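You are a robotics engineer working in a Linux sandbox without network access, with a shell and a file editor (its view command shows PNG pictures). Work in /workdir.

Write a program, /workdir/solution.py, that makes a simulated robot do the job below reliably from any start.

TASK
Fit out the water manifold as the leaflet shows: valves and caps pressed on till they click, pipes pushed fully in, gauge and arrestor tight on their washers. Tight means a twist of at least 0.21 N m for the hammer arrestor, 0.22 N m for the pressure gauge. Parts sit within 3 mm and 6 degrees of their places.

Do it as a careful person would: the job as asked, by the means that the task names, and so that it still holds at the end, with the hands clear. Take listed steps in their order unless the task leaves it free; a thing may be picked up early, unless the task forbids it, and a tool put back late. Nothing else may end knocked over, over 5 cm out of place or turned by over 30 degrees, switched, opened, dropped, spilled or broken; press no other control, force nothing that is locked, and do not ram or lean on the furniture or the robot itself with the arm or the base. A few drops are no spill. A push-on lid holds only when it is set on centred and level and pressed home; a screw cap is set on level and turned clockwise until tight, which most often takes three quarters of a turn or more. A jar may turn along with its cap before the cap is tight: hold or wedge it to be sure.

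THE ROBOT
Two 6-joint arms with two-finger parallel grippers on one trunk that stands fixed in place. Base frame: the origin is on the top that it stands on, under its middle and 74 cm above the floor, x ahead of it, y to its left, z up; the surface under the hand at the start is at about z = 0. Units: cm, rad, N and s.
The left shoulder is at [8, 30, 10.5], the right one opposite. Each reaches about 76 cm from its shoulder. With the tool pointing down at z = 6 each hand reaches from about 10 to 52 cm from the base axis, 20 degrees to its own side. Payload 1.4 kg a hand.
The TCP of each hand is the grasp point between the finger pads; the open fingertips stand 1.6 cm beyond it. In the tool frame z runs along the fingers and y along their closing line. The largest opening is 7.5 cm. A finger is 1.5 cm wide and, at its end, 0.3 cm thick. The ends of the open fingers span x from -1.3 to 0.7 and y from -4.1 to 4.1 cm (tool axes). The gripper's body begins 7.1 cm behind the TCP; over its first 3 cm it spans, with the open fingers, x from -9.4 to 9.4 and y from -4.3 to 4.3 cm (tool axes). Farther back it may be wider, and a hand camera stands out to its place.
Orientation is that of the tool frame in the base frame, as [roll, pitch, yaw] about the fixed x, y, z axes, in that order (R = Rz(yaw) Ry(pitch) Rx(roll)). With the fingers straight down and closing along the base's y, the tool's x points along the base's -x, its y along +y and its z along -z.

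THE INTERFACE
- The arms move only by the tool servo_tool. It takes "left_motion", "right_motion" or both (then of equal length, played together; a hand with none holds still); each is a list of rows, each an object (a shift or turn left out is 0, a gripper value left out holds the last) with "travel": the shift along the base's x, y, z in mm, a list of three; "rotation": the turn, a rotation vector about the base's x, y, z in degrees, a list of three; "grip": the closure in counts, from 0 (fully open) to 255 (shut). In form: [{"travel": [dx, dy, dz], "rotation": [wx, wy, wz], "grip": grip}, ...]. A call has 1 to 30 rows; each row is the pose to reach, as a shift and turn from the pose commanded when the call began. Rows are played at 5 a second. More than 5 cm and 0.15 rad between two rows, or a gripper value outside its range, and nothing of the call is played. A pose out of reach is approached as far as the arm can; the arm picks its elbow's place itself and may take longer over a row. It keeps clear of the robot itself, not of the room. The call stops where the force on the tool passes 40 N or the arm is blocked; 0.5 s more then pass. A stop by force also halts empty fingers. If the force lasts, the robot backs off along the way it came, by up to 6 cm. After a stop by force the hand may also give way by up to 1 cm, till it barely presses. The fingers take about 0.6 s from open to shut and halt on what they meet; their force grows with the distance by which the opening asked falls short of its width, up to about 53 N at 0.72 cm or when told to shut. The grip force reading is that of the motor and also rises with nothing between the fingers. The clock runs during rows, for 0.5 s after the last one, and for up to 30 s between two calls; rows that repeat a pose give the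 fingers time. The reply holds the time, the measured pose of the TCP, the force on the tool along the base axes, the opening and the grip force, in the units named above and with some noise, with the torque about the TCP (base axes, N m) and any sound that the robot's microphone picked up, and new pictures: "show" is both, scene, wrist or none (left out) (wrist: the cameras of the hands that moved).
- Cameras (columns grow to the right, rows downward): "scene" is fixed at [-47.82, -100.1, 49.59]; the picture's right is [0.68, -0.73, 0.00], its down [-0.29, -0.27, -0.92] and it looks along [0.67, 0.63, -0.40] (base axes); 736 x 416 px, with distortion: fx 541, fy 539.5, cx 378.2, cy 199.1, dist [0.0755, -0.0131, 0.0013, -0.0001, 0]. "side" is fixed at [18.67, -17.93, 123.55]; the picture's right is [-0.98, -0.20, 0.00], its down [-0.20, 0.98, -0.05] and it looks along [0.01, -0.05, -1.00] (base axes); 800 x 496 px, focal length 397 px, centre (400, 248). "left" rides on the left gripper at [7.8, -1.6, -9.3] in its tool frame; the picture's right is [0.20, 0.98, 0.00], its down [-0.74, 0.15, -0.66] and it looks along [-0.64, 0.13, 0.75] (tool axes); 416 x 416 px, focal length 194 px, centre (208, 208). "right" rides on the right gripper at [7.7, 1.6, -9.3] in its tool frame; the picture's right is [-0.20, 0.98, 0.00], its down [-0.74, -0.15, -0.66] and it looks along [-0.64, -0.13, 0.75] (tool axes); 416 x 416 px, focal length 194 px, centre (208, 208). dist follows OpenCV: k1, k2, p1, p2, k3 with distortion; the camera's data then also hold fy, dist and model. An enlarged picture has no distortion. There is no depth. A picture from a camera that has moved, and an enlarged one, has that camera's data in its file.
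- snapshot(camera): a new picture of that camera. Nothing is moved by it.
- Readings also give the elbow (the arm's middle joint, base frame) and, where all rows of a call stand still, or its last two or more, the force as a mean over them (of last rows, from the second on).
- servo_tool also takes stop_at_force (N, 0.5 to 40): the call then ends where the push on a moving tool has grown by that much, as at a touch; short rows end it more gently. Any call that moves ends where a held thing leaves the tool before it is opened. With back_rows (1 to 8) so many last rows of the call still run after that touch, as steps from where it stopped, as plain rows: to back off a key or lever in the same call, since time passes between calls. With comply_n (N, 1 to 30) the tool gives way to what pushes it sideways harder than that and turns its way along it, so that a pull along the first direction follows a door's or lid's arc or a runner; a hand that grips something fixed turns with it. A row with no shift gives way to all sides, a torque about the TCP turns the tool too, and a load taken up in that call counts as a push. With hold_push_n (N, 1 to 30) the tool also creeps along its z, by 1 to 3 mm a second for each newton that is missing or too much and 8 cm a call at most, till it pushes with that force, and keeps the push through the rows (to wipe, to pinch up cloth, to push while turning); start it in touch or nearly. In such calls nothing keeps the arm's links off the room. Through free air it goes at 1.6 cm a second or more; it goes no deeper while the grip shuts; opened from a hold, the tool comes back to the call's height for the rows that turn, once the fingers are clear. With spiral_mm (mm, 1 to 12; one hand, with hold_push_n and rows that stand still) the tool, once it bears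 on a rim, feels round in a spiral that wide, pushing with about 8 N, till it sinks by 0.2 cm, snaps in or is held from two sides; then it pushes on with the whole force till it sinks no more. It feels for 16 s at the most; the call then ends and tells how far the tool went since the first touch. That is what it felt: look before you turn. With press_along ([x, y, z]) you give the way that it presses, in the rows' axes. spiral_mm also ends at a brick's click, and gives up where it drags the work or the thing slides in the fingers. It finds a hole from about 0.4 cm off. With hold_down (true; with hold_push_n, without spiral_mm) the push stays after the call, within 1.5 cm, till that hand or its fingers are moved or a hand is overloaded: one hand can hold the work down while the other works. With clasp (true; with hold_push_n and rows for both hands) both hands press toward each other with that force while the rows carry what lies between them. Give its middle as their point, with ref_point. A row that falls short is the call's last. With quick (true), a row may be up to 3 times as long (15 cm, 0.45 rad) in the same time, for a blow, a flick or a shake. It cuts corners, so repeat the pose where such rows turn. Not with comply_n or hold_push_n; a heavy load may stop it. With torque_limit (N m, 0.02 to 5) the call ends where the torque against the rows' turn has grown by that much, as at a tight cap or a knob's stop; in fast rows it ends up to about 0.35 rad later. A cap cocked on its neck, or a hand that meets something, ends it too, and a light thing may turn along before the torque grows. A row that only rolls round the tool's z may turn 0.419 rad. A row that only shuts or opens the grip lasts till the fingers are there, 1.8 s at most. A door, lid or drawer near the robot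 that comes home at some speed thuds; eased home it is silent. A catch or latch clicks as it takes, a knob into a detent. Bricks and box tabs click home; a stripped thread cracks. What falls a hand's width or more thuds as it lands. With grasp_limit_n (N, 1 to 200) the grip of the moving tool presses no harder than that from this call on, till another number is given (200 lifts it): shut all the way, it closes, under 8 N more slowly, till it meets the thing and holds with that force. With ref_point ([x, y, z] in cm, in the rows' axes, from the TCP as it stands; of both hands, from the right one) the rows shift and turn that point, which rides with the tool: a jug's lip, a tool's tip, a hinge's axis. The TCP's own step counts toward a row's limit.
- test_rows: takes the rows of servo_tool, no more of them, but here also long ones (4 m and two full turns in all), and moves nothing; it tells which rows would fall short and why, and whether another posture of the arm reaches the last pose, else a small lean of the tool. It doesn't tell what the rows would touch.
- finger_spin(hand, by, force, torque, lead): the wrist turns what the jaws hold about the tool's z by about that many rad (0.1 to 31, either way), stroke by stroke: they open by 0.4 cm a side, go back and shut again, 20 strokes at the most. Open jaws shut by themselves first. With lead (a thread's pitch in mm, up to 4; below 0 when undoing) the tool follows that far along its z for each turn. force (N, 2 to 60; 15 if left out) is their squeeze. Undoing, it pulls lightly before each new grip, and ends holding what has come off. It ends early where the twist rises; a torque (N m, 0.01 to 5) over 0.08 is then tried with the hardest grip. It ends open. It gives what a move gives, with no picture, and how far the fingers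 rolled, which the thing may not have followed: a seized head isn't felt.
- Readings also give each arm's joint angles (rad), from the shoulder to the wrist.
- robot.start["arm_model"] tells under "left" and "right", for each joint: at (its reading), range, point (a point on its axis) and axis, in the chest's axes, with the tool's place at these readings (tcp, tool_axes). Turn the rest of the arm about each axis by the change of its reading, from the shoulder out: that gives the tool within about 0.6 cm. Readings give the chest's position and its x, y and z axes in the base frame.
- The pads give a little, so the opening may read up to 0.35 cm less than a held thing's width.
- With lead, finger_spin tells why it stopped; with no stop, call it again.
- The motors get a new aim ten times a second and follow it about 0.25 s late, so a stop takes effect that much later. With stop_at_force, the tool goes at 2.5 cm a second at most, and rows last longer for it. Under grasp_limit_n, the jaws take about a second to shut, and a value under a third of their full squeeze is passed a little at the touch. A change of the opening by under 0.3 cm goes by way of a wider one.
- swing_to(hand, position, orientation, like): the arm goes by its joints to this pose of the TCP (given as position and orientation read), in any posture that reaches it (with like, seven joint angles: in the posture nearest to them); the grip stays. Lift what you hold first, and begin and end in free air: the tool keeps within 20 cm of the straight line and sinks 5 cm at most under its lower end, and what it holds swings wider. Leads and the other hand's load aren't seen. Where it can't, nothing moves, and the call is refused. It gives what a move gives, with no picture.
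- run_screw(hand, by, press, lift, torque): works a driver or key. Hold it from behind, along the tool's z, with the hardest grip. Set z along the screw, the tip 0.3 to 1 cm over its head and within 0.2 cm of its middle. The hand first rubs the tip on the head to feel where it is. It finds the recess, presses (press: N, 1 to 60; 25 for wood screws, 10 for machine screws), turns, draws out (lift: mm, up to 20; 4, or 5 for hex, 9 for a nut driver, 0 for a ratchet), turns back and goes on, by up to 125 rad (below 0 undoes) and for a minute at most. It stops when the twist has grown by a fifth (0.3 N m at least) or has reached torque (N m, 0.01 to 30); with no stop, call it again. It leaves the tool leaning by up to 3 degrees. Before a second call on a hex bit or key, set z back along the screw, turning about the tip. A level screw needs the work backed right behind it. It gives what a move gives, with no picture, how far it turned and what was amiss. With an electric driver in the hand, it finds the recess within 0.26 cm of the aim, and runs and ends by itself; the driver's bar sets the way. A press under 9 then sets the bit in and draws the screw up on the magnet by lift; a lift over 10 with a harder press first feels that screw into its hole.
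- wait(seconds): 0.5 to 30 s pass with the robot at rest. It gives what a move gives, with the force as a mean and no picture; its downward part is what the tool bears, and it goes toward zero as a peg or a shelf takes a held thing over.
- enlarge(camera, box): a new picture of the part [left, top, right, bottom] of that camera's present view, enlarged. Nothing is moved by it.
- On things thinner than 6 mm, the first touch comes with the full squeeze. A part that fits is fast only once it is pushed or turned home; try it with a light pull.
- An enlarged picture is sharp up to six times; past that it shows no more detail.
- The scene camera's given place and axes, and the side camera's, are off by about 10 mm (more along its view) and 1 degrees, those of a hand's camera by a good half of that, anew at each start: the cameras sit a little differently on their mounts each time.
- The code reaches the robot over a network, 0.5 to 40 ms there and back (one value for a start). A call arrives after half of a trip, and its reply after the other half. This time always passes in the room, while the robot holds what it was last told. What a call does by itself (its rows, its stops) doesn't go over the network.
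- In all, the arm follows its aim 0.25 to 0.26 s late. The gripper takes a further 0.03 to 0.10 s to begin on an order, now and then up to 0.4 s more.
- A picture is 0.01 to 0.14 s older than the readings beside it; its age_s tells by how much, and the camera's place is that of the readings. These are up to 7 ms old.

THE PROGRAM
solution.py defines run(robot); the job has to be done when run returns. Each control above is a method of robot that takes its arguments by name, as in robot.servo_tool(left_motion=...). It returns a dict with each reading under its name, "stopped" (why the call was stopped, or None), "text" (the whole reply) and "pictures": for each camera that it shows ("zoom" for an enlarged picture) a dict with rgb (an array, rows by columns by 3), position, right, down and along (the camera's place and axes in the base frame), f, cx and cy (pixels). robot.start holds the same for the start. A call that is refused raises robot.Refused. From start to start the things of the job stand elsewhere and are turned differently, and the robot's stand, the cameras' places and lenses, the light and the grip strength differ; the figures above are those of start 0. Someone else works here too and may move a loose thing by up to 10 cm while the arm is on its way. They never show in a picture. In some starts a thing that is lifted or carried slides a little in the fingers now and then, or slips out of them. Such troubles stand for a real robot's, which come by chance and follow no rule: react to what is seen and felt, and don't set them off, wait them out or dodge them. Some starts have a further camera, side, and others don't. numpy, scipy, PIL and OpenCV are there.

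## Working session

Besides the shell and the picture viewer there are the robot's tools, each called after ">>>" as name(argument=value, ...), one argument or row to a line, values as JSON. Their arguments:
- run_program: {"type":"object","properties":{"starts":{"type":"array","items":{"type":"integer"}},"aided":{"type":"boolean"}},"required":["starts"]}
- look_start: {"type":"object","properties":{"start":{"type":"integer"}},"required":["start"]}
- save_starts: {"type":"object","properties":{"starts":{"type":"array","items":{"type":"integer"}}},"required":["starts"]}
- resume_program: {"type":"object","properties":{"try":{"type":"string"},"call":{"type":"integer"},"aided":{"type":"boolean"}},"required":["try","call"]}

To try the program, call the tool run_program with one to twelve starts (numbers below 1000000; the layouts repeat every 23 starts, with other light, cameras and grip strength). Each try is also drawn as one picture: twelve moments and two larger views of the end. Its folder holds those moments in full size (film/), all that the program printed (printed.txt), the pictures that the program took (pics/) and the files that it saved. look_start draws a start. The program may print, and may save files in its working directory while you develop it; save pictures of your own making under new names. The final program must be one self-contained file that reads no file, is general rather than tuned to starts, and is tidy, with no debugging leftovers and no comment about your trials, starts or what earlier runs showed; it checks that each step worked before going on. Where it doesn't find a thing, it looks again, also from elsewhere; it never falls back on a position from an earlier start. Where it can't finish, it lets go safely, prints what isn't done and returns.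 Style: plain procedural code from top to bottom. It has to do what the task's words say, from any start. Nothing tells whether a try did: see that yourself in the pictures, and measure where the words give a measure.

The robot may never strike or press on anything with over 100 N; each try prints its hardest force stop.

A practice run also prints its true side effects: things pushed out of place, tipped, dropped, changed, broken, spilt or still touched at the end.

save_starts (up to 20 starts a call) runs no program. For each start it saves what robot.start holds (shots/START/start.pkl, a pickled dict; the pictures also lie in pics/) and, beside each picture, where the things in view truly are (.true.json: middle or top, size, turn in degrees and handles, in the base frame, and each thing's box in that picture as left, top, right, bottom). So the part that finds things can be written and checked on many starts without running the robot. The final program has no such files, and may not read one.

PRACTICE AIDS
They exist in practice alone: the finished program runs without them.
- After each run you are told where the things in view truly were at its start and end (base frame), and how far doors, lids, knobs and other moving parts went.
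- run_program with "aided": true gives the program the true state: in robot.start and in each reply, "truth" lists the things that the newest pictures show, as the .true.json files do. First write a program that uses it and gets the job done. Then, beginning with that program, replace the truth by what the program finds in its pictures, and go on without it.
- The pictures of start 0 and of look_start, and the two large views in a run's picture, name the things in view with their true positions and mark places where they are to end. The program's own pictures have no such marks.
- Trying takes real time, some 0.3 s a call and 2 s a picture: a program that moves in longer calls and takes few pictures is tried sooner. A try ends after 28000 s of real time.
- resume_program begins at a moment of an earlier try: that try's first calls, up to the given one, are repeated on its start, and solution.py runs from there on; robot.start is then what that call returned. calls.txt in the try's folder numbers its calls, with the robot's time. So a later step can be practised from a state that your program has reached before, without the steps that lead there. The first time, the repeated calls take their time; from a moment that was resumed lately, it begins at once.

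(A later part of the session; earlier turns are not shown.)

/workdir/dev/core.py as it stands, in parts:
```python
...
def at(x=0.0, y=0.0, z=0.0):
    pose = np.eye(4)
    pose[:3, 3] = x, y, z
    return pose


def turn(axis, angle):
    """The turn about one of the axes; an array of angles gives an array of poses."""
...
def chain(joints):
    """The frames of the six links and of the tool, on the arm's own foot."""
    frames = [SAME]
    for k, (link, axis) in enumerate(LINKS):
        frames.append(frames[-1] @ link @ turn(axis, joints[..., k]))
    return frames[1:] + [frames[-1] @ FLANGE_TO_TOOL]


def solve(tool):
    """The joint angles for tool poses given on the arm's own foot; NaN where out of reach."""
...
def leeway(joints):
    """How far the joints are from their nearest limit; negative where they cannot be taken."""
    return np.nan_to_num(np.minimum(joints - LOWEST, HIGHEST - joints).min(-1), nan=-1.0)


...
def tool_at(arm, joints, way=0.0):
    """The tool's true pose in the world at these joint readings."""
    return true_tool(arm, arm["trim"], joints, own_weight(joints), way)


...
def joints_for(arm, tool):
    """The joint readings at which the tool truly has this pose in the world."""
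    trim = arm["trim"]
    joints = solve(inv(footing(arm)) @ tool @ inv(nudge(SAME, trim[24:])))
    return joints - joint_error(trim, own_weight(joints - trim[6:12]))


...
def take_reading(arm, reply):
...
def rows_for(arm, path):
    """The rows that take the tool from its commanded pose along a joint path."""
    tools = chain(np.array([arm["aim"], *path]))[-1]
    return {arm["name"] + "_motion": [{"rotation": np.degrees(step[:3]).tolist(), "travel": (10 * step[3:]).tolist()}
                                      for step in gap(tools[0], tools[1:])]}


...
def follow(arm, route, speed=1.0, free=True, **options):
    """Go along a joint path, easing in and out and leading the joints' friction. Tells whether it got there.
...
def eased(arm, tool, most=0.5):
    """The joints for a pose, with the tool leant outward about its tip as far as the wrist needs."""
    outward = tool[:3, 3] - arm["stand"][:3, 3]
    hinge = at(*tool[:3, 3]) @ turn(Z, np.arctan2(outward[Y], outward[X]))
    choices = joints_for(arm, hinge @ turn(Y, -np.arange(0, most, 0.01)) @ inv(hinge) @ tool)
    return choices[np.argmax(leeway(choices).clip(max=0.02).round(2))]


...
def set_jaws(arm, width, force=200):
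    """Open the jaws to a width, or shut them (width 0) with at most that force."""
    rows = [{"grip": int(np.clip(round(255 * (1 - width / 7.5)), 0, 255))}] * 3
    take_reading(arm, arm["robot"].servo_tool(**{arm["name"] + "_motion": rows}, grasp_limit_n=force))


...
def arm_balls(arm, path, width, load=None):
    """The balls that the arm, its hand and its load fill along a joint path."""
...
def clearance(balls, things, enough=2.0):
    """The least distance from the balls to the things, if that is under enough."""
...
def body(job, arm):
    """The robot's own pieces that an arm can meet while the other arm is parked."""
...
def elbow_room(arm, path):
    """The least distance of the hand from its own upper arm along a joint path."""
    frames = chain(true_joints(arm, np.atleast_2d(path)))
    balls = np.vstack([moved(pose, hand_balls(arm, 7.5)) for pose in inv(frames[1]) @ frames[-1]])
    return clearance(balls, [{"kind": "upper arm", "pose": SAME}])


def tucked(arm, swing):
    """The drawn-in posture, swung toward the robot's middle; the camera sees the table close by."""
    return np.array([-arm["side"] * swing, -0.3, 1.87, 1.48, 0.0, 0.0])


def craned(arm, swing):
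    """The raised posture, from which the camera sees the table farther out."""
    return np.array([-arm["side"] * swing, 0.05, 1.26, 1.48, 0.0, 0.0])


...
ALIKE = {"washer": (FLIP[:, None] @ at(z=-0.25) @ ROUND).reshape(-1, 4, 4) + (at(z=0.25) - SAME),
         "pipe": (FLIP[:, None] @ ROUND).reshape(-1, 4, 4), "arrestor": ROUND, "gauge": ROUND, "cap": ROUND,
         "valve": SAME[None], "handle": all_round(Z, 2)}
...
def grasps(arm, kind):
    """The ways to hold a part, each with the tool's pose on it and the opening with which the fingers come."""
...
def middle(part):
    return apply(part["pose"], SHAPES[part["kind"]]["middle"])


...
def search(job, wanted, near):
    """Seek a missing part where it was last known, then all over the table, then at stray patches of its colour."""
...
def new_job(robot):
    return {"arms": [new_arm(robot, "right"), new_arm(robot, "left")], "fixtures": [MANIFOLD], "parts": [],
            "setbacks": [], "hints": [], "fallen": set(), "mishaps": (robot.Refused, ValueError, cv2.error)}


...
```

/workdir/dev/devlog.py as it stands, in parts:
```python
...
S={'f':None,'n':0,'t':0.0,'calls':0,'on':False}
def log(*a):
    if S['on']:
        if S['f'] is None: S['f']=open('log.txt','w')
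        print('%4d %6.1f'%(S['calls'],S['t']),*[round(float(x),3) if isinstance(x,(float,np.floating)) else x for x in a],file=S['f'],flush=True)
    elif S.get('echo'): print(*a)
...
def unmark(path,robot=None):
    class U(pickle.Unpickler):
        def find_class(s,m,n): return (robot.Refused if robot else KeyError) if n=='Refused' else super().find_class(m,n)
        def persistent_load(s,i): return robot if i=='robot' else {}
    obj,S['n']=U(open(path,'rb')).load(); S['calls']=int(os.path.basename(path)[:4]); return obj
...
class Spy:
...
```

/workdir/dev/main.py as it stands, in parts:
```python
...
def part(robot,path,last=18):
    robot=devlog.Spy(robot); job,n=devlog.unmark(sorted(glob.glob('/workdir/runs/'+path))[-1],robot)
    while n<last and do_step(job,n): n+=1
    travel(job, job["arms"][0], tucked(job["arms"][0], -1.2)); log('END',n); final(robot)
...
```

```bash
cd /workdir && W=260 dev/lg 60 1478 1486 'guess|calibrate|  fix|found' | head; sed -n '1478,1484p;1586,1592p' runs/031_start60/calls.txt | cut -c1-150; cat dev/dry.py dev/why.py dev/trace.py dev/devlog.py; grep -n -E '"foot"|"mast"|parked|upper arm' src/20_models.py
```

```text
1478 1311.3 plan handle 12700 297 [inf 13.36 19.37 25.41] left 4.0 [2.38 0.88 0.06 0.95] [-0.44 0.18 2.39 1.15 0.31 -0.39 -0.81 0.23 2.26 0.64 0.64 -1.58]
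1478 1311.3 MOVE handle left 4.0 13.357 False [-19.15 49.93 0.9] [-0. 0. 1.] [-0.44 0.18 2.39 1.15 0.31 -0.39]
1480 1311.3 travel right [-1.7 0.35 1.1 1.48 0. 0.] [0. 17.85 0.]
1482 1322.4 follow 31 miss [-1. -8. 1. 2. -1. -4.] way [-1. -1. -1. 1. -1. -1.] lag [6. 4. 10. 12. 11. 7.] [1.1 2.5 -2.7] -0.07
1483 1322.4 travel left [-0.44 0.09 2.33 1.3 0.31 -0.39] None
1483 1322.4 ERROR travel
1484 1322.4 check_place handle 339 NO
1478 1314.6 s test_rows
1479 1314.7 s test_rows
1480 1314.7 s test_rows
1481 1321.4 s servo_tool
1482 1322.4 s servo_tool
1483 1322.4 s test_rows
1484 1322.4 s enlarge
1586 1374.3 s test_rows
1587 1374.4 s test_rows
1588 1374.4 s test_rows
1589 1374.7 s test_rows
1590 1374.8 s test_rows
1591 1374.9 s test_rows
1592 1374.9 s test_rows
import sys; sys.path.insert(0,'/workdir/dev')
import main,core,devlog,glob,show
from core import *
def stub(arm,path):
    job=core._job
    return '' if min(clearance(arm_balls(arm,path,7.5),body(job,arm),5),elbow_room(arm,path))>.3 else 'no'
core.objection=stub
def load(s,k=0):
    if s[0]=='L':
        job=load('019_start25'); n=int(s[1:]); M,P=show.truth(n); rng=np.random.default_rng(n)
        for a in job['arms']:
            a['stand']=inv(M)@a['foot']@at(rng.uniform(-2,2)*(n>22)); a['trim']=a['trim']*0; a['trim'][9:12]=rng.normal(0,.04,3)*(n>22); a['joints']=a['aim']=a['berth']
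        job['parts']=[dict(p,colour=p['colour'] if p['colour'] in('red','blue') else '',fitted=False,spread=ON_A_TOP) for p in P]
        job['fixtures'][1]['pose']=at(24); job['fixtures'][2]['pose']=at(40)
    else: job,n=devlog.unmark(sorted(glob.glob(show.rundir(s)+'/marks/*_job.pkl'))[k])
    for a in job['arms']:
        a['grasps']={}; a['objections']={}; a.setdefault('berth',tucked(a,-1.2))
        if 'first' not in a: a['first']=solve(inv(a['foot'])@at(39.8,29.5*a['side'],11.8)@turn(Y,np.pi)); calibrate(a)
        if s[0]=='L': a['pedestal']=a['stand']
    first=job['arms'][0]; leaning = np.array([1.7 * first["side"], 0.35, 1.1, 1.48, 0.0, 0.0])
    if (abs(tool_at(first, leaning)[:2, 3]) < np.multiply(WORKPLACE, 0.75)).all(): first['berth']=leaning
    job.setdefault('fallen',set()); core._job=job; return job
if __name__=='__main__':
    a,b=0,18
    for s in sys.argv[1:]:
        if ':' in s: a,b=map(int,s.split(':')); continue
        print(s,main.dry(load(s),a,b).replace('2:MISSING 3:MISSING ',''),flush=True)
import sys; sys.path.insert(0,'/workdir/dev')
from dry import *
def why(job,part,pose=None,top=8):
    pose=part['pose'] if pose is None else pose; kind=part['kind']; R=[]
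    for arm in job['arms']:
        things=around(job,arm,part)
        for g in grasps(arm,kind):
            for pl in pose@ALIKE[kind]:
                T=pl@g['pose']; q=joints_for(arm,T)
                if leeway(q)<-.1 or T[2,2]>-.2 or abs(T[2,1])>.3: continue
                b=arm_balls(arm,q,g['width']+g['spare']); h=headroom(b); o=way_out(T); b=np.vstack([b,moved(at(*2*o),b),moved(at(*5*o),b)])
                r=[(clearance(b,[t],3),t['kind']) for t in things]+[(h,'floor'),(elbow_room(arm,q),'elbow'),(10*(leeway(q)-.04),'limit')]
                r.sort(); R.append((r[0][0]+.01*r[1][0],arm['name'],g['width'],g['depth'],[(round(float(a),2),k) for a,k in r[:3]],q.round(2)))
    R.sort(key=lambda r:-r[0])
    for r in R[:top]: print(*r[1:])
if __name__=='__main__':
    job=load(sys.argv[1]); M=show.truth(int(sys.argv[1].split('start')[-1]))[0]; xy=np.array(list(map(float,sys.argv[2:4])))
    part=min(job['parts'],key=lambda p:norm(apply(M,middle(p))[:2]-xy)); print(part['kind'],(M@part['pose'])[:3,3],[(M@nudge(a['stand'],a['trim'][:6]))[:3,3] for a in job['arms']]); why(job,part)
import sys; sys.path.insert(0,'/workdir/dev')
from dry import *
def trace(first=30,every=10**9,only=lambda place,grasp:True):
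    oc=core.crowding; cnt=[0]
    def cr(job,part,place,grasp,joints,*a,**k):
        r=oc(job,part,place,grasp,joints,*a,**k)
        if not only(place,grasp): return r
        cnt[0]+=1
        if cnt[0]<first or cnt[0]%every==0:
            arm=grasp['arm']; b=arm_balls(arm,joints,grasp['width']+grasp['spare']); h=headroom(b); o=way_out(place@grasp['pose']); b=np.vstack([b,moved(at(*2*o),b),moved(at(*5*o),b)])
            R=sorted((round(float(clearance(b,[t],3)),2),t['kind']) for t in around(job,arm,part))[:2]
            print(cnt[0],arm['name'][0],place[:3,3],grasp['depth'],round(np.degrees(np.arctan2(grasp['pose'][2,0],-grasp['pose'][2,2]))),'%.1f head %.2f elbow %.2f'%(r,h,elbow_room(arm,joints)),R,joints[0])
        return r
    core.crowding=cr
import faulthandler,pickle,os,time,numpy as np,cv2
np.set_printoptions(precision=2,suppress=True,linewidth=200)
cv2.setNumThreads(1)
S={'f':None,'n':0,'t':0.0,'calls':0,'on':False}
def log(*a):
    if S['on']:
        if S['f'] is None: S['f']=open('log.txt','w')
        print('%4d %6.1f'%(S['calls'],S['t']),*[round(float(x),3) if isinstance(x,(float,np.floating)) else x for x in a],file=S['f'],flush=True)
    elif S.get('echo'): print(*a)
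def keep(view,arm,picture):
    view['id']=S['n']; S['n']+=1
    if S['on']:
        os.makedirs('views',exist_ok=True)
        pickle.dump(dict(view,arm=arm['name'],call=S['calls'],raw={k:v for k,v in picture.items() if k!='rgb'},truth=S.get('truth')),open('views/%04d.pkl'%view['id'],'wb'))
def mark(name,obj):
    if S['on']:
        os.makedirs('marks',exist_ok=True)
        class P(pickle.Pickler):
            def persistent_id(s,o): return 'robot' if isinstance(o,Spy) else 'grasps' if type(o) is dict and 'washer' in o else None
        P(open('marks/%04d_%s.pkl'%(S['calls'],name),'wb')).dump((obj,S['n']))
def unmark(path,robot=None):
    class U(pickle.Unpickler):
        def find_class(s,m,n): return (robot.Refused if robot else KeyError) if n=='Refused' else super().find_class(m,n)
        def persistent_load(s,i): return robot if i=='robot' else {}
    obj,S['n']=U(open(path,'rb')).load(); S['calls']=int(os.path.basename(path)[:4]); return obj
SKIP=('left_','right_','chest','time_s','right joints','left joints','stops so far')
class Spy:
    def __init__(s,robot): s.r=robot; s.start=robot.start; s.Refused=robot.Refused; S['on']=True; s.t0=time.time(); s.dog=open('stall.txt','w'); faulthandler.dump_traceback_later(S.get('stall',900),exit=True,file=s.dog)
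    def __getattr__(s,k):
        def f(**kw):
            assert time.time()-s.t0<S.get('limit',3400),'dev time limit'
            faulthandler.dump_traceback_later(S.get('stall',900),exit=True,file=s.dog)
            r=getattr(s.r,k)(**kw); S['calls']+=1; S['t']=r.get('time_s',S['t'])
            if r.get('pictures'): S['truth']=r.get('truth')
            t=[l for l in r.get('text','').split('\n') if l and not l.startswith(SKIP) and '.png' not in l]
            if t and k not in('snapshot','enlarge','test_rows'): log('   >>',k,' | '.join(t)[:400])
            return r
        return f
96:    "parked hand": shape([block("black", (-11, -8, -27), (12, 8, -6)), block("black", (-9, -7, -7), (2, 7, 2))], 3),
97:    "parked forearm": shape([block("black", (-11, -5, -6), (5, 5, 28))], 3),
98:    "parked upper arm": shape([rod("black", 5, -3, 31, sides=8)], 3),
99:    "upper arm": shape([rod("black", 3.6, -5, 28, sides=8)], 3),
100:    "foot": shape([block("black", (-3.6, -10, 0), (3.6, 10, 0.3)), rod("black", 6.4, 0, 8, sides=12),
102:    "mast": shape([rod("black", 5.8, 0, 5.3, sides=12), rod("black", 4.3, 5, 10, sides=12),
```

```bash
cd /workdir && sed -n 92,108p src/20_models.py; cat > /tmp/a.py <<'E'
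import sys; sys.path.insert(0,'/workdir/dev')
from why import *
import re
job,n=devlog.unmark('/workdir/runs/031_start60/marks/1802_job.pkl')
for arm in job['arms']:
    print(arm['name'],len(arm['objections']))
arm=job['arms'][1]
k=0
for q,t in list(arm['objections'].items()):
    p=np.array(q).reshape(-1,6)*.02
    if len(p)<=2 and p[-1,2]>2.2 and norm(tool_at(arm,p[-1])[:2,3]-(-19.1,50))<3:
        k+=1
        if k%3: continue
        m=re.search(r'fall short.*',t)
        print(p[-1],'elb',[round(elbow_room(arm,x),1) for x in p],'body',[round(clearance(arm_balls(arm,x,7.5),body(job,arm),4),1) for x in p],(m[0][:110] if m else t[:30]).replace('the arm would meet',''))
E
python /tmp/a.py | sed 's/np.float64//g' | head -60
```

```text
    "handle": shape([block("colour", (-2, -0.8, 0), (2, 0.8, 1.8), 0.29)], 0.12),
    "finger+": finger_shape(1),
    "finger-": finger_shape(-1),
    "palm": shape([block("black", (-9.4, -6.3, -10.2), (1.0, 6.3, -6.4)), rod("black", 3.4, -15, -9, pose=at(-4.4))]),
    "parked hand": shape([block("black", (-11, -8, -27), (12, 8, -6)), block("black", (-9, -7, -7), (2, 7, 2))], 3),
    "parked forearm": shape([block("black", (-11, -5, -6), (5, 5, 28))], 3),
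    "parked upper arm": shape([rod("black", 5, -3, 31, sides=8)], 3),
    "upper arm": shape([rod("black", 3.6, -5, 28, sides=8)], 3),
    "foot": shape([block("black", (-3.6, -10, 0), (3.6, 10, 0.3)), rod("black", 6.4, 0, 8, sides=12),
                   rod("black", 5, 8, 15, sides=12)], 3),
    "mast": shape([rod("black", 5.8, 0, 5.3, sides=12), rod("black", 4.3, 5, 10, sides=12),
                   rod("black", 3, 0, 70, pose=at(1, 0, 6) @ turn(Y, -0.32), sides=8)], 3),
    "leaflet": shape([block("white", (0, -21, 0), (0.3, 21, 30), pose=LEAFLET_SLANT)], 0.5),
    "backdrop": shape([block("white", (0, -120, 7), (2, 120, 90))], 5),
}


right 501
left 181
[-0.56 -0.22  2.52  1.06  0.18 -0.58] elb [(0.2), (0.6)] body [(0.4), (0.7)] fall short: row 10 (row 10:  the robot's body; short by 4.8 cm and 0.0 rad; another posture 
[-0.52 -0.12  2.5   1.08  0.22 -0.54] elb [(0.6), (1.0)] body [(0.3), (0.3)] fall short: row 9, 10 (row 9:  the robot's body; short by 0.4 cm and 0.017 rad; another post
[-0.46  0.08  2.44  1.12  0.28 -0.42] elb [(1.7), 2.0] body [(0.7), (0.3)] fall short: row 10 (row 10:  the robot's body; short by 4.6 cm and 0.0 rad; another posture 
[-1.3   0.14  2.28  1.16 -0.06  0.22] elb [(0.5), (0.3)] body [(3.6), (0.8)] fall short: row 10 (row 10:  the robot's body; short by 4.5 cm and 0.0 rad; another posture 
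[-1.3   0.16  2.28  1.16 -0.06  0.22] elb [(0.5), (0.3)] body [(3.6), (0.6)] fall short: row 10 (row 10:  the robot's body; short by 4.6 cm and 0.0 rad; another posture 
[-1.32  0.3   2.24  1.24 -0.08  0.2 ] elb [(0.4), (0.4)] body [(2.9), (0.0)] fall short: row 9, 10 (row 9:  the robot's body; short by 0.6 cm and 0.035 rad; no clear pos
[-0.54 -0.1   2.5   1.08  0.22 -0.54] elb [(0.7), (1.0)] body [(0.3), (0.2)] fall short: row 10 (row 10:  the robot's body; short by 4.9 cm and 0.017 rad; another postur
[-0.5  -0.02  2.46  1.1   0.26 -0.48] elb [(1.5), (2.0)] body [(0.9), (0.5)] fall short: row 10 (row 10:  the robot's body; short by 4.6 cm and 0.017 rad; another postur
[-0.44  0.18  2.4   1.16  0.32 -0.38] elb [2.0, 2.0] body [(0.7), (0.4)] fall short: row 10 (row 10:  the robot's body; short by 4.5 cm and 0.0 rad; another posture 
```

```bash
cd /workdir && cat > /tmp/a.py <<'E'
import sys; sys.path.insert(0,'/workdir/dev')
from why import *
import re
job,n=devlog.unmark('/workdir/runs/031_start60/marks/1802_job.pkl')
for arm in job['arms']:
  k=0
  for q,t in list(arm['objections'].items()):
    p=np.array(q).reshape(-1,6)*.02
    if len(p)<=2 and norm(tool_at(arm,p[-1])[:2,3]-(-19.1,50))<3:
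        k+=1
        if k==1: print(t)
        if k%4 and t: continue
        m=re.search(r'fall short.*',t)
        print(arm['name'][0],p[-1],'elb',[round(elbow_room(arm,x),1) for x in p],'body',[min((round(clearance(arm_balls(arm,x,7.5),[b],4),1),b['kind']) for b in body(job,arm)) for x in p],(m[0][11:100] if m else 'OK').replace('the arm would meet',''))
E
python /tmp/a.py | sed 's/np.float64//g' | head -60
```

```text
right hand would fall short: row 10 (row 10: the arm would meet the robot's body; short by 4.5 cm and 0.0 rad; no clear posture reaches the last pose from here)
r [ 1.44  0.6   1.48  0.54 -0.12 -0.12] elb [2.0, 2.0] body [((1.0), 'foot'), ((0.1), 'foot')]  row 10 (row 10:  the robot's body; short by 4.5 cm and 0.0 rad; no cle
left hand would fall short: row 10 (row 10: the arm would meet the robot's body; short by 4.6 cm and 0.017 rad; another posture of the arm reaches the last pose)
l [-0.56 -0.22  2.54  1.06  0.18 -0.58] elb [(0.2), (0.0)] body [((0.4), 'foot'), ((0.1), 'foot')]  row 9, 10 (row 9:  the robot's body; short by 0.4 cm and 0.017 rad; no
l [-0.48 -0.02  2.46  1.1   0.26 -0.48] elb [(1.1), (2.0)] body [((0.4), 'foot'), ((0.5), 'foot')]  row 10 (row 10:  the robot's body; short by 4.7 cm and 0.0 rad; anothe
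l [-1.3   0.14  2.28  1.16 -0.06  0.22] elb [(0.5), (0.3)] body [((3.6), 'foot'), ((0.8), 'foot')]  row 10 (row 10:  the robot's body; short by 4.5 cm and 0.0 rad; anothe
l [-0.44  0.1   2.34  1.3   0.32 -0.38] elb [2.0] body [((0.6), 'foot')]  row 9 (row 9:  the robot's body; short by 0.6 cm and 0.035 rad; no cle
l [-1.32  0.3   2.24  1.24 -0.08  0.2 ] elb [(0.4), (0.4)] body [((2.9), 'foot'), ((0.0), 'foot')]  row 9, 10 (row 9:  the robot's body; short by 0.6 cm and 0.035 rad; no
l [-0.58 -0.2   2.52  1.06  0.18 -0.6 ] elb [(0.7), (0.6)] body [((0.9), 'foot'), ((0.4), 'foot')]  row 10 (row 10:  the robot's body; short by 4.8 cm and 0.0 rad; anothe
l [-0.5  -0.02  2.46  1.1   0.26 -0.48] elb [(1.5), (2.0)] body [((0.9), 'foot'), ((0.5), 'foot')]  row 10 (row 10:  the robot's body; short by 4.6 cm and 0.017 rad; anot
l [-0.42  0.28  2.36  1.18  0.34 -0.34] elb [2.0, 2.0] body [((0.9), 'foot'), ((0.4), 'foot')]  row 10 (row 10:  the robot's body; short by 4.5 cm and 0.0 rad; anothe
```

```bash
cd /workdir && W=200 dev/lg 72 1119 1200 'guess|calibrate|  fix|found' | head -20;  W=200 dev/lg 72 1040 1093 'guess|calibrate|  fix|found' | tail -4; cat > /tmp/a.py <<'E'
import sys; sys.path.insert(0,'/workdir/dev')
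from why import *
import re
job0,n=devlog.unmark('/workdir/runs/031_start72/marks/0951_job.pkl')
job1,n=devlog.unmark('/workdir/runs/031_start72/marks/1119_job.pkl')
job,n=devlog.unmark('/workdir/runs/031_start72/marks/1241_job.pkl')
arm=job['arms'][1]; k=0
print(job0['arms'][1]['width'],job1['arms'][1]['width'],job1['arms'][1]['joints'],job1['arms'][1]['aim'], job1['arms'][0]['joints'])
for q,t in list(arm['objections'].items()):
    p=np.array(q).reshape(-1,6)*.02
    if q not in job0['arms'][1]['objections'] and norm(tool_at(arm,p[-1])[:2,3]-(-13.9,9.9))<3:
        k+=1
        if k%5 and t: continue
        m=re.search(r'fall short.*',t)
        print(k,'A' if q in job1['arms'][1]['objections'] else 'B',len(p),p[-1],[min((round(clearance(arm_balls(arm,x,7.5),[b],4),1),b['kind']) for b in body(job,arm)) for x in p[-2:]],(m[0][11:100] if m else 'OK').replace('the arm would meet',''))
q=np.array([-1.39,0.88,0.82,1.04,0.12,0.2]); print(tool_at(arm,q)[:3,3]-job['arms'][0]['pedestal'][:3,3], (arm['foot']@chain(q)[-1])[:3,3]-(6,-30,0))
E
python /tmp/a.py | sed 's/np.float64//g' | head -60
```

```text
1119 1057.0 check_place handle 254 0.636 [0.35 1.16 -0.38 -0.07 0.08 -0.03] [-13.88 9.85 0.13]
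1119 1057.0 STEP 11 pipe red 3.9
1141 1057.0 plan pipe 1149 155 [9.73] left 1.6 [0.1 9.53] [-0.42 0.03 2.21 0.69 -0.04 -0.42 -1.24 0.75 0.98 0.79 0.02 -1.33]
1141 1057.0 plan handle 410 52 [8.52] right 1.6 [0.19 7.64] [0.35 0.68 1.4 1.23 -0.12 0.46 -0.22 -0.15 1.99 1.28 -0.26 1.35]
1185 1057.0 MOVE pipe left 1.6 9.729 True [2.49 48.45 0.8] [-1. -0. -0.] [-0.42 0.03 2.21 0.69 -0.04 -0.42]
1186 1071.4 >> servo_tool left hand out of reach, approached as far as the arm can: row 4 (row 4: the arm would meet the robot's body; short by 0.4 cm and 0.0 rad)
1193 1071.4 travel left [-0.42 -0.02 2.12 0.82 -0.04 -0.41] [11.52 12.48 2.18]
1195 1079.8 follow 30 miss [-1. 9. -3. -4. -2. -4.] way [0. 1. 1. -1. -0. -1.] lag [6. 5. 9. 6. 8. 7.] [0.3 0.5 1.7] -0.06
1199 1081.1 check_place pipe 257 0.644 [0. 0.01 -0.1 -0.09 -0.25 -0.01] [2.4 48.2 0.79]
1093 1020.5 plan handle 16170 186 [inf 12.89 18.9 24.91] left 1.6 [0.92 0.25 0.02 5.7] [-1.39 0.87 0.95 0.91 0.12 0.2 -1.41 0.29 1.89 0.55 0.08 0.11]
1093 1020.5 CLEAR handle [-13.81 9.77 1.06] inf 12.888
1093 1020.5 MOVE handle left 1.6 12.888 False [-13.81 9.77 1.06] [-0. 0. 1.] [-1.39 0.87 0.95 0.91 0.12 0.2]
7.0 7.0 [-1.39  0.9   0.76  1.08  0.12  0.2 ] [-1.39  0.91  0.76  1.08  0.11  0.2 ] [-1.7   0.36  1.09  1.5  -0.   -0.  ]
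2 A 1 [-1.38  0.88  0.82  1.04  0.12  0.2 ] [((-0.4), 'foot')] OK
3 A 7 [-1.38  0.92  0.62  1.2   0.12  0.2 ] [((-0.1), 'foot'), ((0.4), 'foot')] OK
4 A 7 [-1.38  0.88  0.58  1.22  0.12  0.2 ] [((1.6), 'foot'), ((2.1), 'foot')] OK
5 A 9 [-1.38  0.8   0.58  1.22  0.12  0.2 ] [(4, 'foot'), (4, 'foot')] OK
6 A 12 [-1.38  0.72  0.54  1.2   0.12  0.2 ] [(4, 'foot'), (4, 'foot')] OK
7 A 14 [-1.38  0.58  0.56  1.12  0.14  0.2 ] [(4, 'foot'), (4, 'foot')] OK
8 A 4 [-1.4   0.84  0.58  1.22  0.12  0.2 ] [((2.5), 'foot'), ((2.8), 'foot')] OK
9 A 5 [-1.4   0.78  0.58  1.2   0.12  0.2 ] [((3.5), 'foot'), ((3.8), 'foot')] OK
10 A 7 [-1.4   0.72  0.58  1.18  0.12  0.2 ] [(4, 'foot'), (4, 'foot')] OK
11 A 9 [-1.38  0.62  0.58  1.12  0.14  0.2 ] [(4, 'foot'), (4, 'foot')] OK
12 A 14 [-1.38  0.5   0.56  1.02  0.14  0.2 ] [(4, 'foot'), (4, 'foot')] OK
15 B 2 [-1.38  0.88  0.94  0.94  0.14  0.2 ] [((-0.6), 'foot'), ((-0.4), 'foot')]  row 10 (row 10:  the robot's body; short by 1.4 cm and 0.0 rad; no cle
17 B 7 [-1.4   0.94  0.56  1.24  0.12  0.2 ] [((-0.3), 'foot'), ((-0.1), 'foot')] OK
18 B 7 [-1.38  0.88  0.56  1.24  0.12  0.2 ] [((2.1), 'foot'), ((2.5), 'foot')] OK
19 B 9 [-1.38  0.8   0.56  1.22  0.12  0.2 ] [((3.9), 'foot'), (4, 'foot')] OK
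20 B 11 [-1.38  0.7   0.56  1.18  0.12  0.2 ] [(4, 'foot'), (4, 'foot')] OK
21 B 13 [-1.38  0.56  0.56  1.08  0.14  0.2 ] [(4, 'foot'), (4, 'foot')] OK
[9.7  8.82 4.85] [8.4  7.82 6.32]
```

```bash
cd /workdir && cat dev/whole.py; cat > solution.py <<'E'
import sys; sys.path.insert(0,'/workdir/dev')
import main,core,devlog,re,glob,os
from core import *
def ask(arm,path,grip=None):
    hub = np.r_[path[0][0], tucked(arm, 0)[1:5], path[0][5]]
    way_in = [*np.linspace(arm["aim"], hub, 6)[1:], *np.linspace(hub, path[0], 5)[1:-1]]
    rows=rows_for(arm,[*way_in,*path])
    if grip is not None:
        for r in list(rows.values())[0]: r['grip']=int(255*(1-grip/7.5))
    t=arm['robot'].test_rows(**rows)['text']; m=re.search(r"fall short: row (\d+)",t)
    return (int(m[1])-len(way_in)-1,'other' if 'other arm' in t else 'A' if 'another' in t else 'N') if m else 'ok'
def run(robot):
    devlog.S.update(stall=120,limit=330)
    robot=devlog.Spy(robot); s=int(os.getcwd().split('start')[-1])
    job,n=devlog.unmark('/workdir/runs/031_start%d/marks/%s_job.pkl'%(s,{60:'1342',72:'0951'}[s]),robot)
    xy={60:(-19.1,50),72:(-13.9,9.9)}[s]; part=min(job['parts'],key=lambda p:norm(middle(p)[:2]-xy))
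    for a in job['arms']:
        take_reading(a,robot.start); a['aim']=a['joints']; a['grasps']={}
    for a in job['arms']:
        follow(a,[craned(a,0),tucked(a,0),tucked(a,-1.2),a['berth']])
    H=np.arange(4.5,-.7,-.3)
    for a in job['arms']:
        C=[]
        for g in grasps(a,'handle'):
            if g['spare']>2: continue
            for pl in part['pose']@ALIKE['handle']:
                T=pl@g['pose']; q=joints_for(a,T); lean=round(np.degrees(np.arctan2(g['pose'][2,0],-g['pose'][2,2])))
                if leeway(q)>0.02 and abs(lean)<=50 and lean%10==0 and g['depth']==.8:
                    b=arm_balls(a,q,g['width']+1.8); r=min(clearance(b,body(job,a),3),elbow_room(a,q))
                    if r>-.3: C.append((g,T,q,lean,r))
        C=C[::max(1,len(C)//14)][:16]
        for w in (7.5,None):
            for g,T,q,lean,r in C:
                ww=w or g['width']+1.0
                if abs(a['width']-ww)>.4: set_jaws(a,ww)
                path=[eased(a,at(z=h)@T) for h in H]
                R=[ask(a,path)]+([ask(a,path,g['width']+1.0)] if w else [])
                nom=(a['foot']@chain(q)[-1]@at(z=1.6))[:3,3]
                log('P',a['name'],g['width'],lean,'open',ww,'room %.1f'%r,q,'nomtip',nom,[x if x=='ok' else (round(H[max(x[0],0)],1),x[1]) for x in R])
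E
```

```text
import sys
sys.path.insert(0,'/workdir/dev')
import main
def run(robot): main.whole(robot)
```

>>> run_program(
  starts=[60,72],
)

```text
start 60: the program ran to its end; ended at 16 s after 35 calls; force stops 0; side effects: none; picture: runs/032_start60/film.png
truly, at the start (base frame, cm): red tee handle middle [36.6, 2.9, 0.9], turned -167.0 degrees; red pipe middle [33.5, 16.7, 0.8], turned -117.0 degrees; red tee handle middle [10.9, 20.0, 0.9], turned 93.0 degrees; red pipe middle [20.6, -2.6, 0.8], turned -100.0 degrees; blue tee handle middle [11.1, 12.3, 0.9], turned 126.0 degrees; blue pipe middle [24.5, 9.5, 1.8], turned -90.0 degrees; blue tee handle middle [41.8, -14.2, 0.9], turned 179.0 degrees; blue pipe middle [15.9, -7.8, 0.8], turned -77.0 degrees; fiber washer middle [21.0, -63.4, 1.8], turned -90.0 degrees; fiber washer middle [21.0, -69.6, 1.8], turned -90.0 degrees; stop valve middle [18.1, -36.0, 3.4], turned -91.0 degrees; stop valve middle [11.6, -50.5, 3.4], turned -82.0 degrees; stop valve middle [33.2, -77.8, 3.4], turned 95.0 degrees; stop valve middle [39.5, -62.8, 3.4], turned -138.0 degrees; blanking cap middle [14.5, -44.3, 1.4], turned -66.0 degrees; blanking cap middle [38.9, -56.2, 1.4], turned -30.0 degrees
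truly, at the end (base frame, cm): red tee handle middle [36.6, 2.9, 0.9], turned -167.0 degrees; red pipe middle [33.5, 16.7, 0.8], turned -117.0 degrees; red tee handle middle [10.9, 20.0, 0.9], turned 93.0 degrees; red pipe middle [20.6, -2.6, 0.8], turned -100.0 degrees; blue tee handle middle [11.1, 12.3, 0.9], turned 126.0 degrees; blue pipe middle [24.5, 9.5, 1.8], turned -90.0 degrees; blue tee handle middle [41.8, -14.2, 0.9], turned 179.0 degrees; blue pipe middle [15.9, -7.8, 0.8], turned -77.0 degrees; fiber washer middle [21.0, -63.4, 1.8], turned -90.0 degrees; fiber washer middle [21.0, -69.6, 1.8], turned -90.0 degrees; stop valve middle [18.1, -36.0, 3.4], turned -91.0 degrees; stop valve middle [11.6, -50.5, 3.4], turned -82.0 degrees; stop valve middle [33.2, -77.8, 3.4], turned 95.0 degrees; stop valve middle [39.5, -62.8, 3.4], turned -138.0 degrees; blanking cap middle [14.5, -44.3, 1.4], turned -66.0 degrees; blanking cap middle [38.9, -56.2, 1.4], turned -30.0 degrees

start 72: the program ran to its end; ended at 18 s after 69 calls; force stops 0; side effects: none; picture: runs/032_start72/film.png
truly, at the start (base frame, cm): red tee handle middle [37.7, -14.8, 0.9], turned 174.0 degrees; red pipe middle [32.5, 18.3, 0.8], turned -92.0 degrees; red tee handle middle [50.1, -30.1, 0.9], turned 39.0 degrees; red pipe middle [24.5, 5.5, 1.8], turned -90.0 degrees; blue tee handle middle [16.2, -20.1, 0.9], turned -95.0 degrees; blue pipe middle [35.1, 4.1, 0.8], turned -91.0 degrees; blue tee handle middle [22.9, -23.3, 0.9], turned -157.0 degrees; blue pipe middle [25.7, -3.0, 0.8], turned 102.0 degrees; fiber washer middle [21.0, -63.6, 1.8], turned -93.0 degrees; fiber washer middle [20.7, -69.5, 1.8], turned -93.0 degrees; stop valve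 middle [31.5, -60.8, 3.4], turned 168.0 degrees; stop valve middle [22.0, -46.2, 3.4], turned 122.0 degrees; stop valve middle [14.8, -64.4, 3.4], turned 30.0 degrees; stop valve middle [37.9, -71.5, 3.4], turned -138.0 degrees; blanking cap middle [37.4, -36.1, 1.4], turned -149.0 degrees; blanking cap middle [49.6, -59.6, 1.4], turned -123.0 degrees
truly, at the end (base frame, cm): red tee handle middle [37.7, -14.8, 0.9], turned 174.0 degrees; red pipe middle [32.5, 18.3, 0.8], turned -92.0 degrees; red tee handle middle [50.1, -30.1, 0.9], turned 39.0 degrees; red pipe middle [24.5, 5.5, 1.8], turned -90.0 degrees; blue tee handle middle [16.2, -20.1, 0.9], turned -95.0 degrees; blue pipe middle [35.1, 4.1, 0.8], turned -91.0 degrees; blue tee handle middle [22.9, -23.3, 0.9], turned -157.0 degrees; blue pipe middle [25.7, -3.0, 0.8], turned 102.0 degrees; fiber washer middle [21.0, -63.6, 1.8], turned -93.0 degrees; fiber washer middle [20.7, -69.5, 1.8], turned -93.0 degrees; stop valve middle [31.5, -60.8, 3.4], turned 168.0 degrees; stop valve middle [22.0, -46.2, 3.4], turned 122.0 degrees; stop valve middle [14.8, -64.4, 3.4], turned 30.0 degrees; stop valve middle [37.9, -71.5, 3.4], turned -138.0 degrees; blanking cap middle [37.4, -36.1, 1.4], turned -149.0 degrees; blanking cap middle [49.6, -59.6, 1.4], turned -123.0 degrees
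```

```bash
cd /workdir; for s in 60 72; do W=200 dev/lg $s | grep ' P ' | cut -d' ' -f4- ; echo; done
```

```text
right 1.6 -50 open 7.5 room -0.3 [1.42 0.42 1.95 -0.12 -0.19 -0.08] nomtip [10.66 20.83 1.59] [((4.5), 'N'), ((4.5), 'N')]
right 1.6 -40 open 7.5 room -0.1 [1.43 0.49 1.73 0.21 -0.16 -0.1] nomtip [10.66 20.72 1.5] [((4.5), 'N'), ((4.5), 'N')]
right 1.6 -30 open 7.5 room -0.0 [1.44 0.61 1.46 0.54 -0.12 -0.12] nomtip [10.66 20.57 1.43] [((4.5), 'N'), ((4.5), 'N')]
right 1.6 -50 open 2.6 room -0.3 [1.42 0.42 1.95 -0.12 -0.19 -0.08] nomtip [10.66 20.83 1.59] [((4.5), 'N')]
right 1.6 -40 open 2.6 room -0.1 [1.43 0.49 1.73 0.21 -0.16 -0.1] nomtip [10.66 20.72 1.5] [((4.5), 'N')]
right 1.6 -30 open 2.6 room -0.0 [1.44 0.61 1.46 0.54 -0.12 -0.12] nomtip [10.66 20.57 1.43] [((4.5), 'N')]
left 1.6 30 open 7.5 room -0.1 [-1.3 0.2 2.29 1.19 -0.07 0.21] nomtip [10.91 20.83 0.8] [((4.5), 'N'), ((4.5), 'N')]
left 1.6 40 open 7.5 room -0.1 [-1.32 0.38 2.2 1.27 -0.09 0.18] nomtip [10.91 20.91 0.96] [((4.5), 'N'), ((4.5), 'N')]
left 1.6 50 open 7.5 room -0.1 [-1.33 0.55 2.11 1.36 -0.11 0.15] nomtip [10.92 20.96 1.12] [((4.5), 'N'), ((4.5), 'N')]
left 4.0 20 open 7.5 room 0.2 [-0.52 -0.12 2.5 1.08 0.22 -0.53] nomtip [10.39 20.26 0.74] [((4.5), 'A'), ((4.5), 'A')]
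left 4.0 30 open 7.5 room 0.3 [-0.46 0.08 2.44 1.12 0.28 -0.43] nomtip [10.3 20.22 0.87] [((4.5), 'A'), ((4.5), 'A')]
left 4.0 40 open 7.5 room 0.4 [-0.41 0.27 2.37 1.18 0.33 -0.34] nomtip [10.24 20.18 1.02] [((4.5), 'A'), ((4.5), 'A')]
left 4.0 50 open 7.5 room 0.4 [-0.38 0.46 2.3 1.24 0.37 -0.26] nomtip [10.21 20.15 1.18] [((4.5), 'A'), ((4.5), 'A')]
left 1.6 30 open 2.6 room -0.1 [-1.3 0.2 2.29 1.19 -0.07 0.21] nomtip [10.91 20.83 0.8] [((4.5), 'N')]
left 1.6 40 open 2.6 room -0.1 [-1.32 0.38 2.2 1.27 -0.09 0.18] nomtip [10.91 20.91 0.96] [((4.5), 'A')]
left 1.6 50 open 2.6 room -0.1 [-1.33 0.55 2.11 1.36 -0.11 0.15] nomtip [10.92 20.96 1.12] [((4.5), 'A')]
left 4.0 20 open 5.0 room 0.2 [-0.52 -0.12 2.5 1.08 0.22 -0.53] nomtip [10.39 20.26 0.74] [((4.5), 'A')]
left 4.0 30 open 5.0 room 0.3 [-0.46 0.08 2.44 1.12 0.28 -0.43] nomtip [10.3 20.22 0.87] [((4.5), 'A')]
left 4.0 40 open 5.0 room 0.4 [-0.41 0.27 2.37 1.18 0.33 -0.34] nomtip [10.24 20.18 1.02] [((4.5), 'A')]
left 4.0 50 open 5.0 room 0.4 [-0.38 0.46 2.3 1.24 0.37 -0.26] nomtip [10.21 20.15 1.18] [((4.2), 'A')]

P right 1.6 -10 open 7.5 room 0.5 [0.91 -0.53 2.59 0.87 -0.1 -0.57] nomtip [15.55 -18.6 1.12] [((4.5), 'N'), ((4.5), 'N')]
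P right 1.6 0 open 7.5 room 0.7 [1.01 -0.34 2.51 0.91 -0. -0.47] nomtip [15.37 -18.65 0.78] [((4.5), 'N'), ((4.5), 'N')]
P right 1.6 10 open 7.5 room 1.5 [1.08 -0.15 2.42 0.97 0.07 -0.39] nomtip [15.2 -18.79 0.47] [((4.5), 'N'), ((4.5), 'N')]
P right 1.6 20 open 7.5 room 2.0 [1.13 0.04 2.33 1.04 0.12 -0.33] nomtip [15.04 -19.02 0.2] [((4.5), 'A'), ((4.5), 'A')]
P right 1.6 30 open 7.5 room 2.0 [1.17 0.22 2.24 1.12 0.16 -0.27] nomtip [14.89 -19.3 -0.01] [((4.5), 'A'), ((4.5), 'A')]
P right 1.6 40 open 7.5 room 2.0 [1.2 0.39 2.15 1.21 0.19 -0.22] nomtip [14.75 -19.61 -0.16] [((4.5), 'A'), ((4.5), 'A')]
P right 1.6 50 open 7.5 room 2.0 [1.21 0.56 2.07 1.3 0.21 -0.17] nomtip [14.62 -19.94 -0.24] [((4.5), 'A'), ((4.5), 'A')]
P right 4.0 -20 open 7.5 room 0.3 [0.98 -0.67 2.65 0.91 0.3 1.04] nomtip [15.79 -18.55 1.38] ['ok', 'ok']
P right 4.0 -10 open 7.5 room 1.5 [0.77 -0.54 2.59 0.9 0.13 0.86] nomtip [15.98 -18.82 1.12] ['ok', 'ok']
P right 4.0 0 open 7.5 room 2.0 [0.63 -0.38 2.53 0.92 -0.01 0.72] nomtip [15.98 -19.06 0.81] ['ok', 'ok']
P right 4.0 10 open 7.5 room 2.0 [0.52 -0.2 2.46 0.96 -0.11 0.6] nomtip [15.85 -19.28 0.49] ['ok', 'ok']
P right 4.0 20 open 7.5 room 2.0 [0.44 -0.02 2.39 1.01 -0.18 0.51] nomtip [15.63 -19.48 0.21] ['ok', 'ok']
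P right 4.0 30 open 7.5 room 2.0 [0.39 0.16 2.31 1.08 -0.24 0.42] nomtip [15.34 -19.64 -0.01] ['ok', 'ok']
P right 4.0 40 open 7.5 room 2.0 [0.35 0.34 2.23 1.16 -0.28 0.35] nomtip [15.01 -19.79 -0.16] ['ok', 'ok']
P right 4.0 50 open 7.5 room 2.0 [0.33 0.52 2.15 1.24 -0.31 0.28] nomtip [14.65 -19.91 -0.24] ['ok', 'ok']
P right 1.6 -10 open 2.6 room 0.5 [0.91 -0.53 2.59 0.87 -0.1 -0.57] nomtip [15.55 -18.6 1.12] [((4.5), 'N')]
P right 1.6 0 open 2.6 room 0.7 [1.01 -0.34 2.51 0.91 -0. -0.47] nomtip [15.37 -18.65 0.78] [((4.5), 'N')]
P right 1.6 10 open 2.6 room 1.5 [1.08 -0.15 2.42 0.97 0.07 -0.39] nomtip [15.2 -18.79 0.47] [((4.5), 'N')]
P right 1.6 20 open 2.6 room 2.0 [1.13 0.04 2.33 1.04 0.12 -0.33] nomtip [15.04 -19.02 0.2] [((4.5), 'A')]
P right 1.6 30 open 2.6 room 2.0 [1.17 0.22 2.24 1.12 0.16 -0.27] nomtip [14.89 -19.3 -0.01] [((4.5), 'A')]
P right 1.6 40 open 2.6 room 2.0 [1.2 0.39 2.15 1.21 0.19 -0.22] nomtip [14.75 -19.61 -0.16] [((4.5), 'A')]
P right 1.6 50 open 2.6 room 2.0 [1.21 0.56 2.07 1.3 0.21 -0.17] nomtip [14.62 -19.94 -0.24] [((4.5), 'A')]
P right 4.0 -20 open 5.0 room 0.3 [0.98 -0.67 2.65 0.91 0.3 1.04] nomtip [15.79 -18.55 1.38] ['ok']
P right 4.0 -10 open 5.0 room 1.5 [0.77 -0.54 2.59 0.9 0.13 0.86] nomtip [15.98 -18.82 1.12] ['ok']
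P right 4.0 0 open 5.0 room 2.0 [0.63 -0.38 2.53 0.92 -0.01 0.72] nomtip [15.98 -19.06 0.81] ['ok']
P right 4.0 10 open 5.0 room 2.0 [0.52 -0.2 2.46 0.96 -0.11 0.6] nomtip [15.85 -19.28 0.49] ['ok']
P right 4.0 20 open 5.0 room 2.0 [0.44 -0.02 2.39 1.01 -0.18 0.51] nomtip [15.63 -19.48 0.21] ['ok']
P right 4.0 30 open 5.0 room 2.0 [0.39 0.16 2.31 1.08 -0.24 0.42] nomtip [15.34 -19.64 -0.01] ['ok']
P right 4.0 40 open 5.0 room 2.0 [0.35 0.34 2.23 1.16 -0.28 0.35] nomtip [15.01 -19.79 -0.16] ['ok']
right 4.0 50 open 5.0 room 2.0 [0.33 0.52 2.15 1.24 -0.31 0.28] nomtip [14.65 -19.91 -0.24] ['ok']
left 1.6 -50 open 7.5 room 2.0 [-1.32 0.45 1.9 -0.12 0.27 0.16] nomtip [14.72 -21.93 2.72] ['ok', 'ok']
left 1.6 -40 open 7.5 room 2.0 [-1.34 0.52 1.67 0.2 0.22 0.19] nomtip [14.72 -21.98 2.45] ['ok', 'ok']
left 1.6 -30 open 7.5 room 2.0 [-1.36 0.64 1.4 0.52 0.17 0.2] nomtip [14.71 -21.94 2.16] [((0.6), 'N'), ((0.6), 'N')]
left 1.6 -20 open 7.5 room 1.5 [-1.38 0.81 1.06 0.86 0.12 0.21] nomtip [14.7 -21.82 1.86] [((1.2), 'N'), ((1.2), 'N')]
left 4.0 -30 open 7.5 room 0.8 [-1.49 0.95 0.82 1.21 -0.49 -1.42] nomtip [15.25 -21.71 1.68] [((4.5), 'A'), ((4.5), 'A')]
left 4.0 -20 open 7.5 room 0.6 [-1.42 1. 0.7 1.29 -0.32 -1.37] nomtip [15.21 -21.7 1.63] ['ok', 'ok']
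left 1.6 -50 open 2.6 room 2.0 [-1.32 0.45 1.9 -0.12 0.27 0.16] nomtip [14.72 -21.93 2.72] ['ok']
left 1.6 -40 open 2.6 room 2.0 [-1.34 0.52 1.67 0.2 0.22 0.19] nomtip [14.72 -21.98 2.45] ['ok']
left 1.6 -30 open 2.6 room 2.0 [-1.36 0.64 1.4 0.52 0.17 0.2] nomtip [14.71 -21.94 2.16] ['ok']
left 1.6 -20 open 2.6 room 1.5 [-1.38 0.81 1.06 0.86 0.12 0.21] nomtip [14.7 -21.82 1.86] ['ok']
left 4.0 -30 open 5.0 room 0.8 [-1.49 0.95 0.82 1.21 -0.49 -1.42] nomtip [15.25 -21.71 1.68] [((4.5), 'A')]
left 4.0 -20 open 5.0 room 0.6 [-1.42 1. 0.7 1.29 -0.32 -1.37] nomtip [15.21 -21.7 1.63] ['ok']
```

```bash
cd /workdir && cat > solution.py <<'E'
import sys; sys.path.insert(0,'/workdir/dev')
import main,core,devlog,re,glob,os
from core import *
def ask(arm,path):
    hub = np.r_[path[0][0], tucked(arm, 0)[1:5], path[0][5]]
    way_in = [*np.linspace(arm["aim"], hub, 6)[1:], *np.linspace(hub, path[0], 5)[1:-1]]
    t=arm['robot'].test_rows(**rows_for(arm,[*way_in,*path]))['text']; m=re.search(r"fall short: row ([\d, ]+)",t)
    return ([int(x)-9 for x in re.findall(r'\d+',m[1])] if m else []),t
def run(robot):
    devlog.S.update(stall=120,limit=330)
    robot=devlog.Spy(robot); job=new_job(robot)
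    for a in job['arms']:
        follow(a,[craned(a,0),tucked(a,0),tucked(a,-1.2)]); set_jaws(a,0.2)
    a=job['arms'][1]; R=np.arange(16,5.4,-.5)
    for b in (0,-.4,-.8,-1.0,-1.15,-1.3,1.15,1.57):
        out=[]
        for z in (-.5,.3,1,1.5,2,3,4,6,8):
            path=np.array([solve(turn(Z,b)@at(r,0,z)@turn(Y,np.pi+.85)@at(z=-1.6)) for r in R]); ok=leeway(path)>0
            rows,t=ask(a,path[ok]) if ok.any() else ([],'')
            rows=[k for k in rows if k>=0]
            out.append('%.1f:%s'%(z,R[ok][rows[0]] if rows else '<%.1f'%R[ok].min(initial=99)))
        log('P',b,*out)
    log('P',t)
    a=job['arms'][0]
    for x in (6,8,9,10,11,12,13):
        out=[]
        for z in (-.5,.3,1,1.5,2,3,4,6,8):
            Ys=np.arange(15,25.6,.5)
            path=np.array([solve(at(x-6,y+30,z)@turn(Z,1.3)@turn(Y,np.pi-.8)@at(z=-1.6)) for y in Ys]); ok=leeway(path)>0
            rows,t=ask(a,path[ok]) if ok.any() else ([],'')
            out.append('%.1f:%s%s'%(z,'w'*any(k<0 for k in rows),Ys[ok][[k for k in rows if k>=0][0]] if any(k>=0 for k in rows) else '>'))
        log('P x',x,*out)
    log('P',t)
E
```

```text
(no output)
```

>>> run_program(
  starts=[60],
)

```text
start 60: the program ran to its end; ended at 14 s after 131 calls; force stops 0; side effects: none; picture: runs/033_start60/film.png
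truly, at the start (base frame, cm): red tee handle middle [36.6, 2.9, 0.9], turned -167.0 degrees; red pipe middle [33.5, 16.7, 0.8], turned -117.0 degrees; red tee handle middle [10.9, 20.0, 0.9], turned 93.0 degrees; red pipe middle [20.6, -2.6, 0.8], turned -100.0 degrees; blue tee handle middle [11.1, 12.3, 0.9], turned 126.0 degrees; blue pipe middle [24.5, 9.5, 1.8], turned -90.0 degrees; blue tee handle middle [41.8, -14.2, 0.9], turned 179.0 degrees; blue pipe middle [15.9, -7.8, 0.8], turned -77.0 degrees; fiber washer middle [21.0, -63.4, 1.8], turned -90.0 degrees; fiber washer middle [21.0, -69.6, 1.8], turned -90.0 degrees; stop valve middle [18.1, -36.0, 3.4], turned -91.0 degrees; stop valve middle [11.6, -50.5, 3.4], turned -82.0 degrees; stop valve middle [33.2, -77.8, 3.4], turned 95.0 degrees; stop valve middle [39.5, -62.8, 3.4], turned -138.0 degrees; blanking cap middle [14.5, -44.3, 1.4], turned -66.0 degrees; blanking cap middle [38.9, -56.2, 1.4], turned -30.0 degrees
truly, at the end (base frame, cm): red tee handle middle [36.6, 2.9, 0.9], turned -167.0 degrees; red pipe middle [33.5, 16.7, 0.8], turned -117.0 degrees; red tee handle middle [10.9, 20.0, 0.9], turned 93.0 degrees; red pipe middle [20.6, -2.6, 0.8], turned -100.0 degrees; blue tee handle middle [11.1, 12.3, 0.9], turned 126.0 degrees; blue pipe middle [24.5, 9.5, 1.8], turned -90.0 degrees; blue tee handle middle [41.8, -14.2, 0.9], turned 179.0 degrees; blue pipe middle [15.9, -7.8, 0.8], turned -77.0 degrees; fiber washer middle [21.0, -63.4, 1.8], turned -90.0 degrees; fiber washer middle [21.0, -69.6, 1.8], turned -90.0 degrees; stop valve middle [18.1, -36.0, 3.4], turned -91.0 degrees; stop valve middle [11.6, -50.5, 3.4], turned -82.0 degrees; stop valve middle [33.2, -77.8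, 3.4], turned 95.0 degrees; stop valve middle [39.5, -62.8, 3.4], turned -138.0 degrees; blanking cap middle [14.5, -44.3, 1.4], turned -66.0 degrees; blanking cap middle [38.9, -56.2, 1.4], turned -30.0 degrees
```

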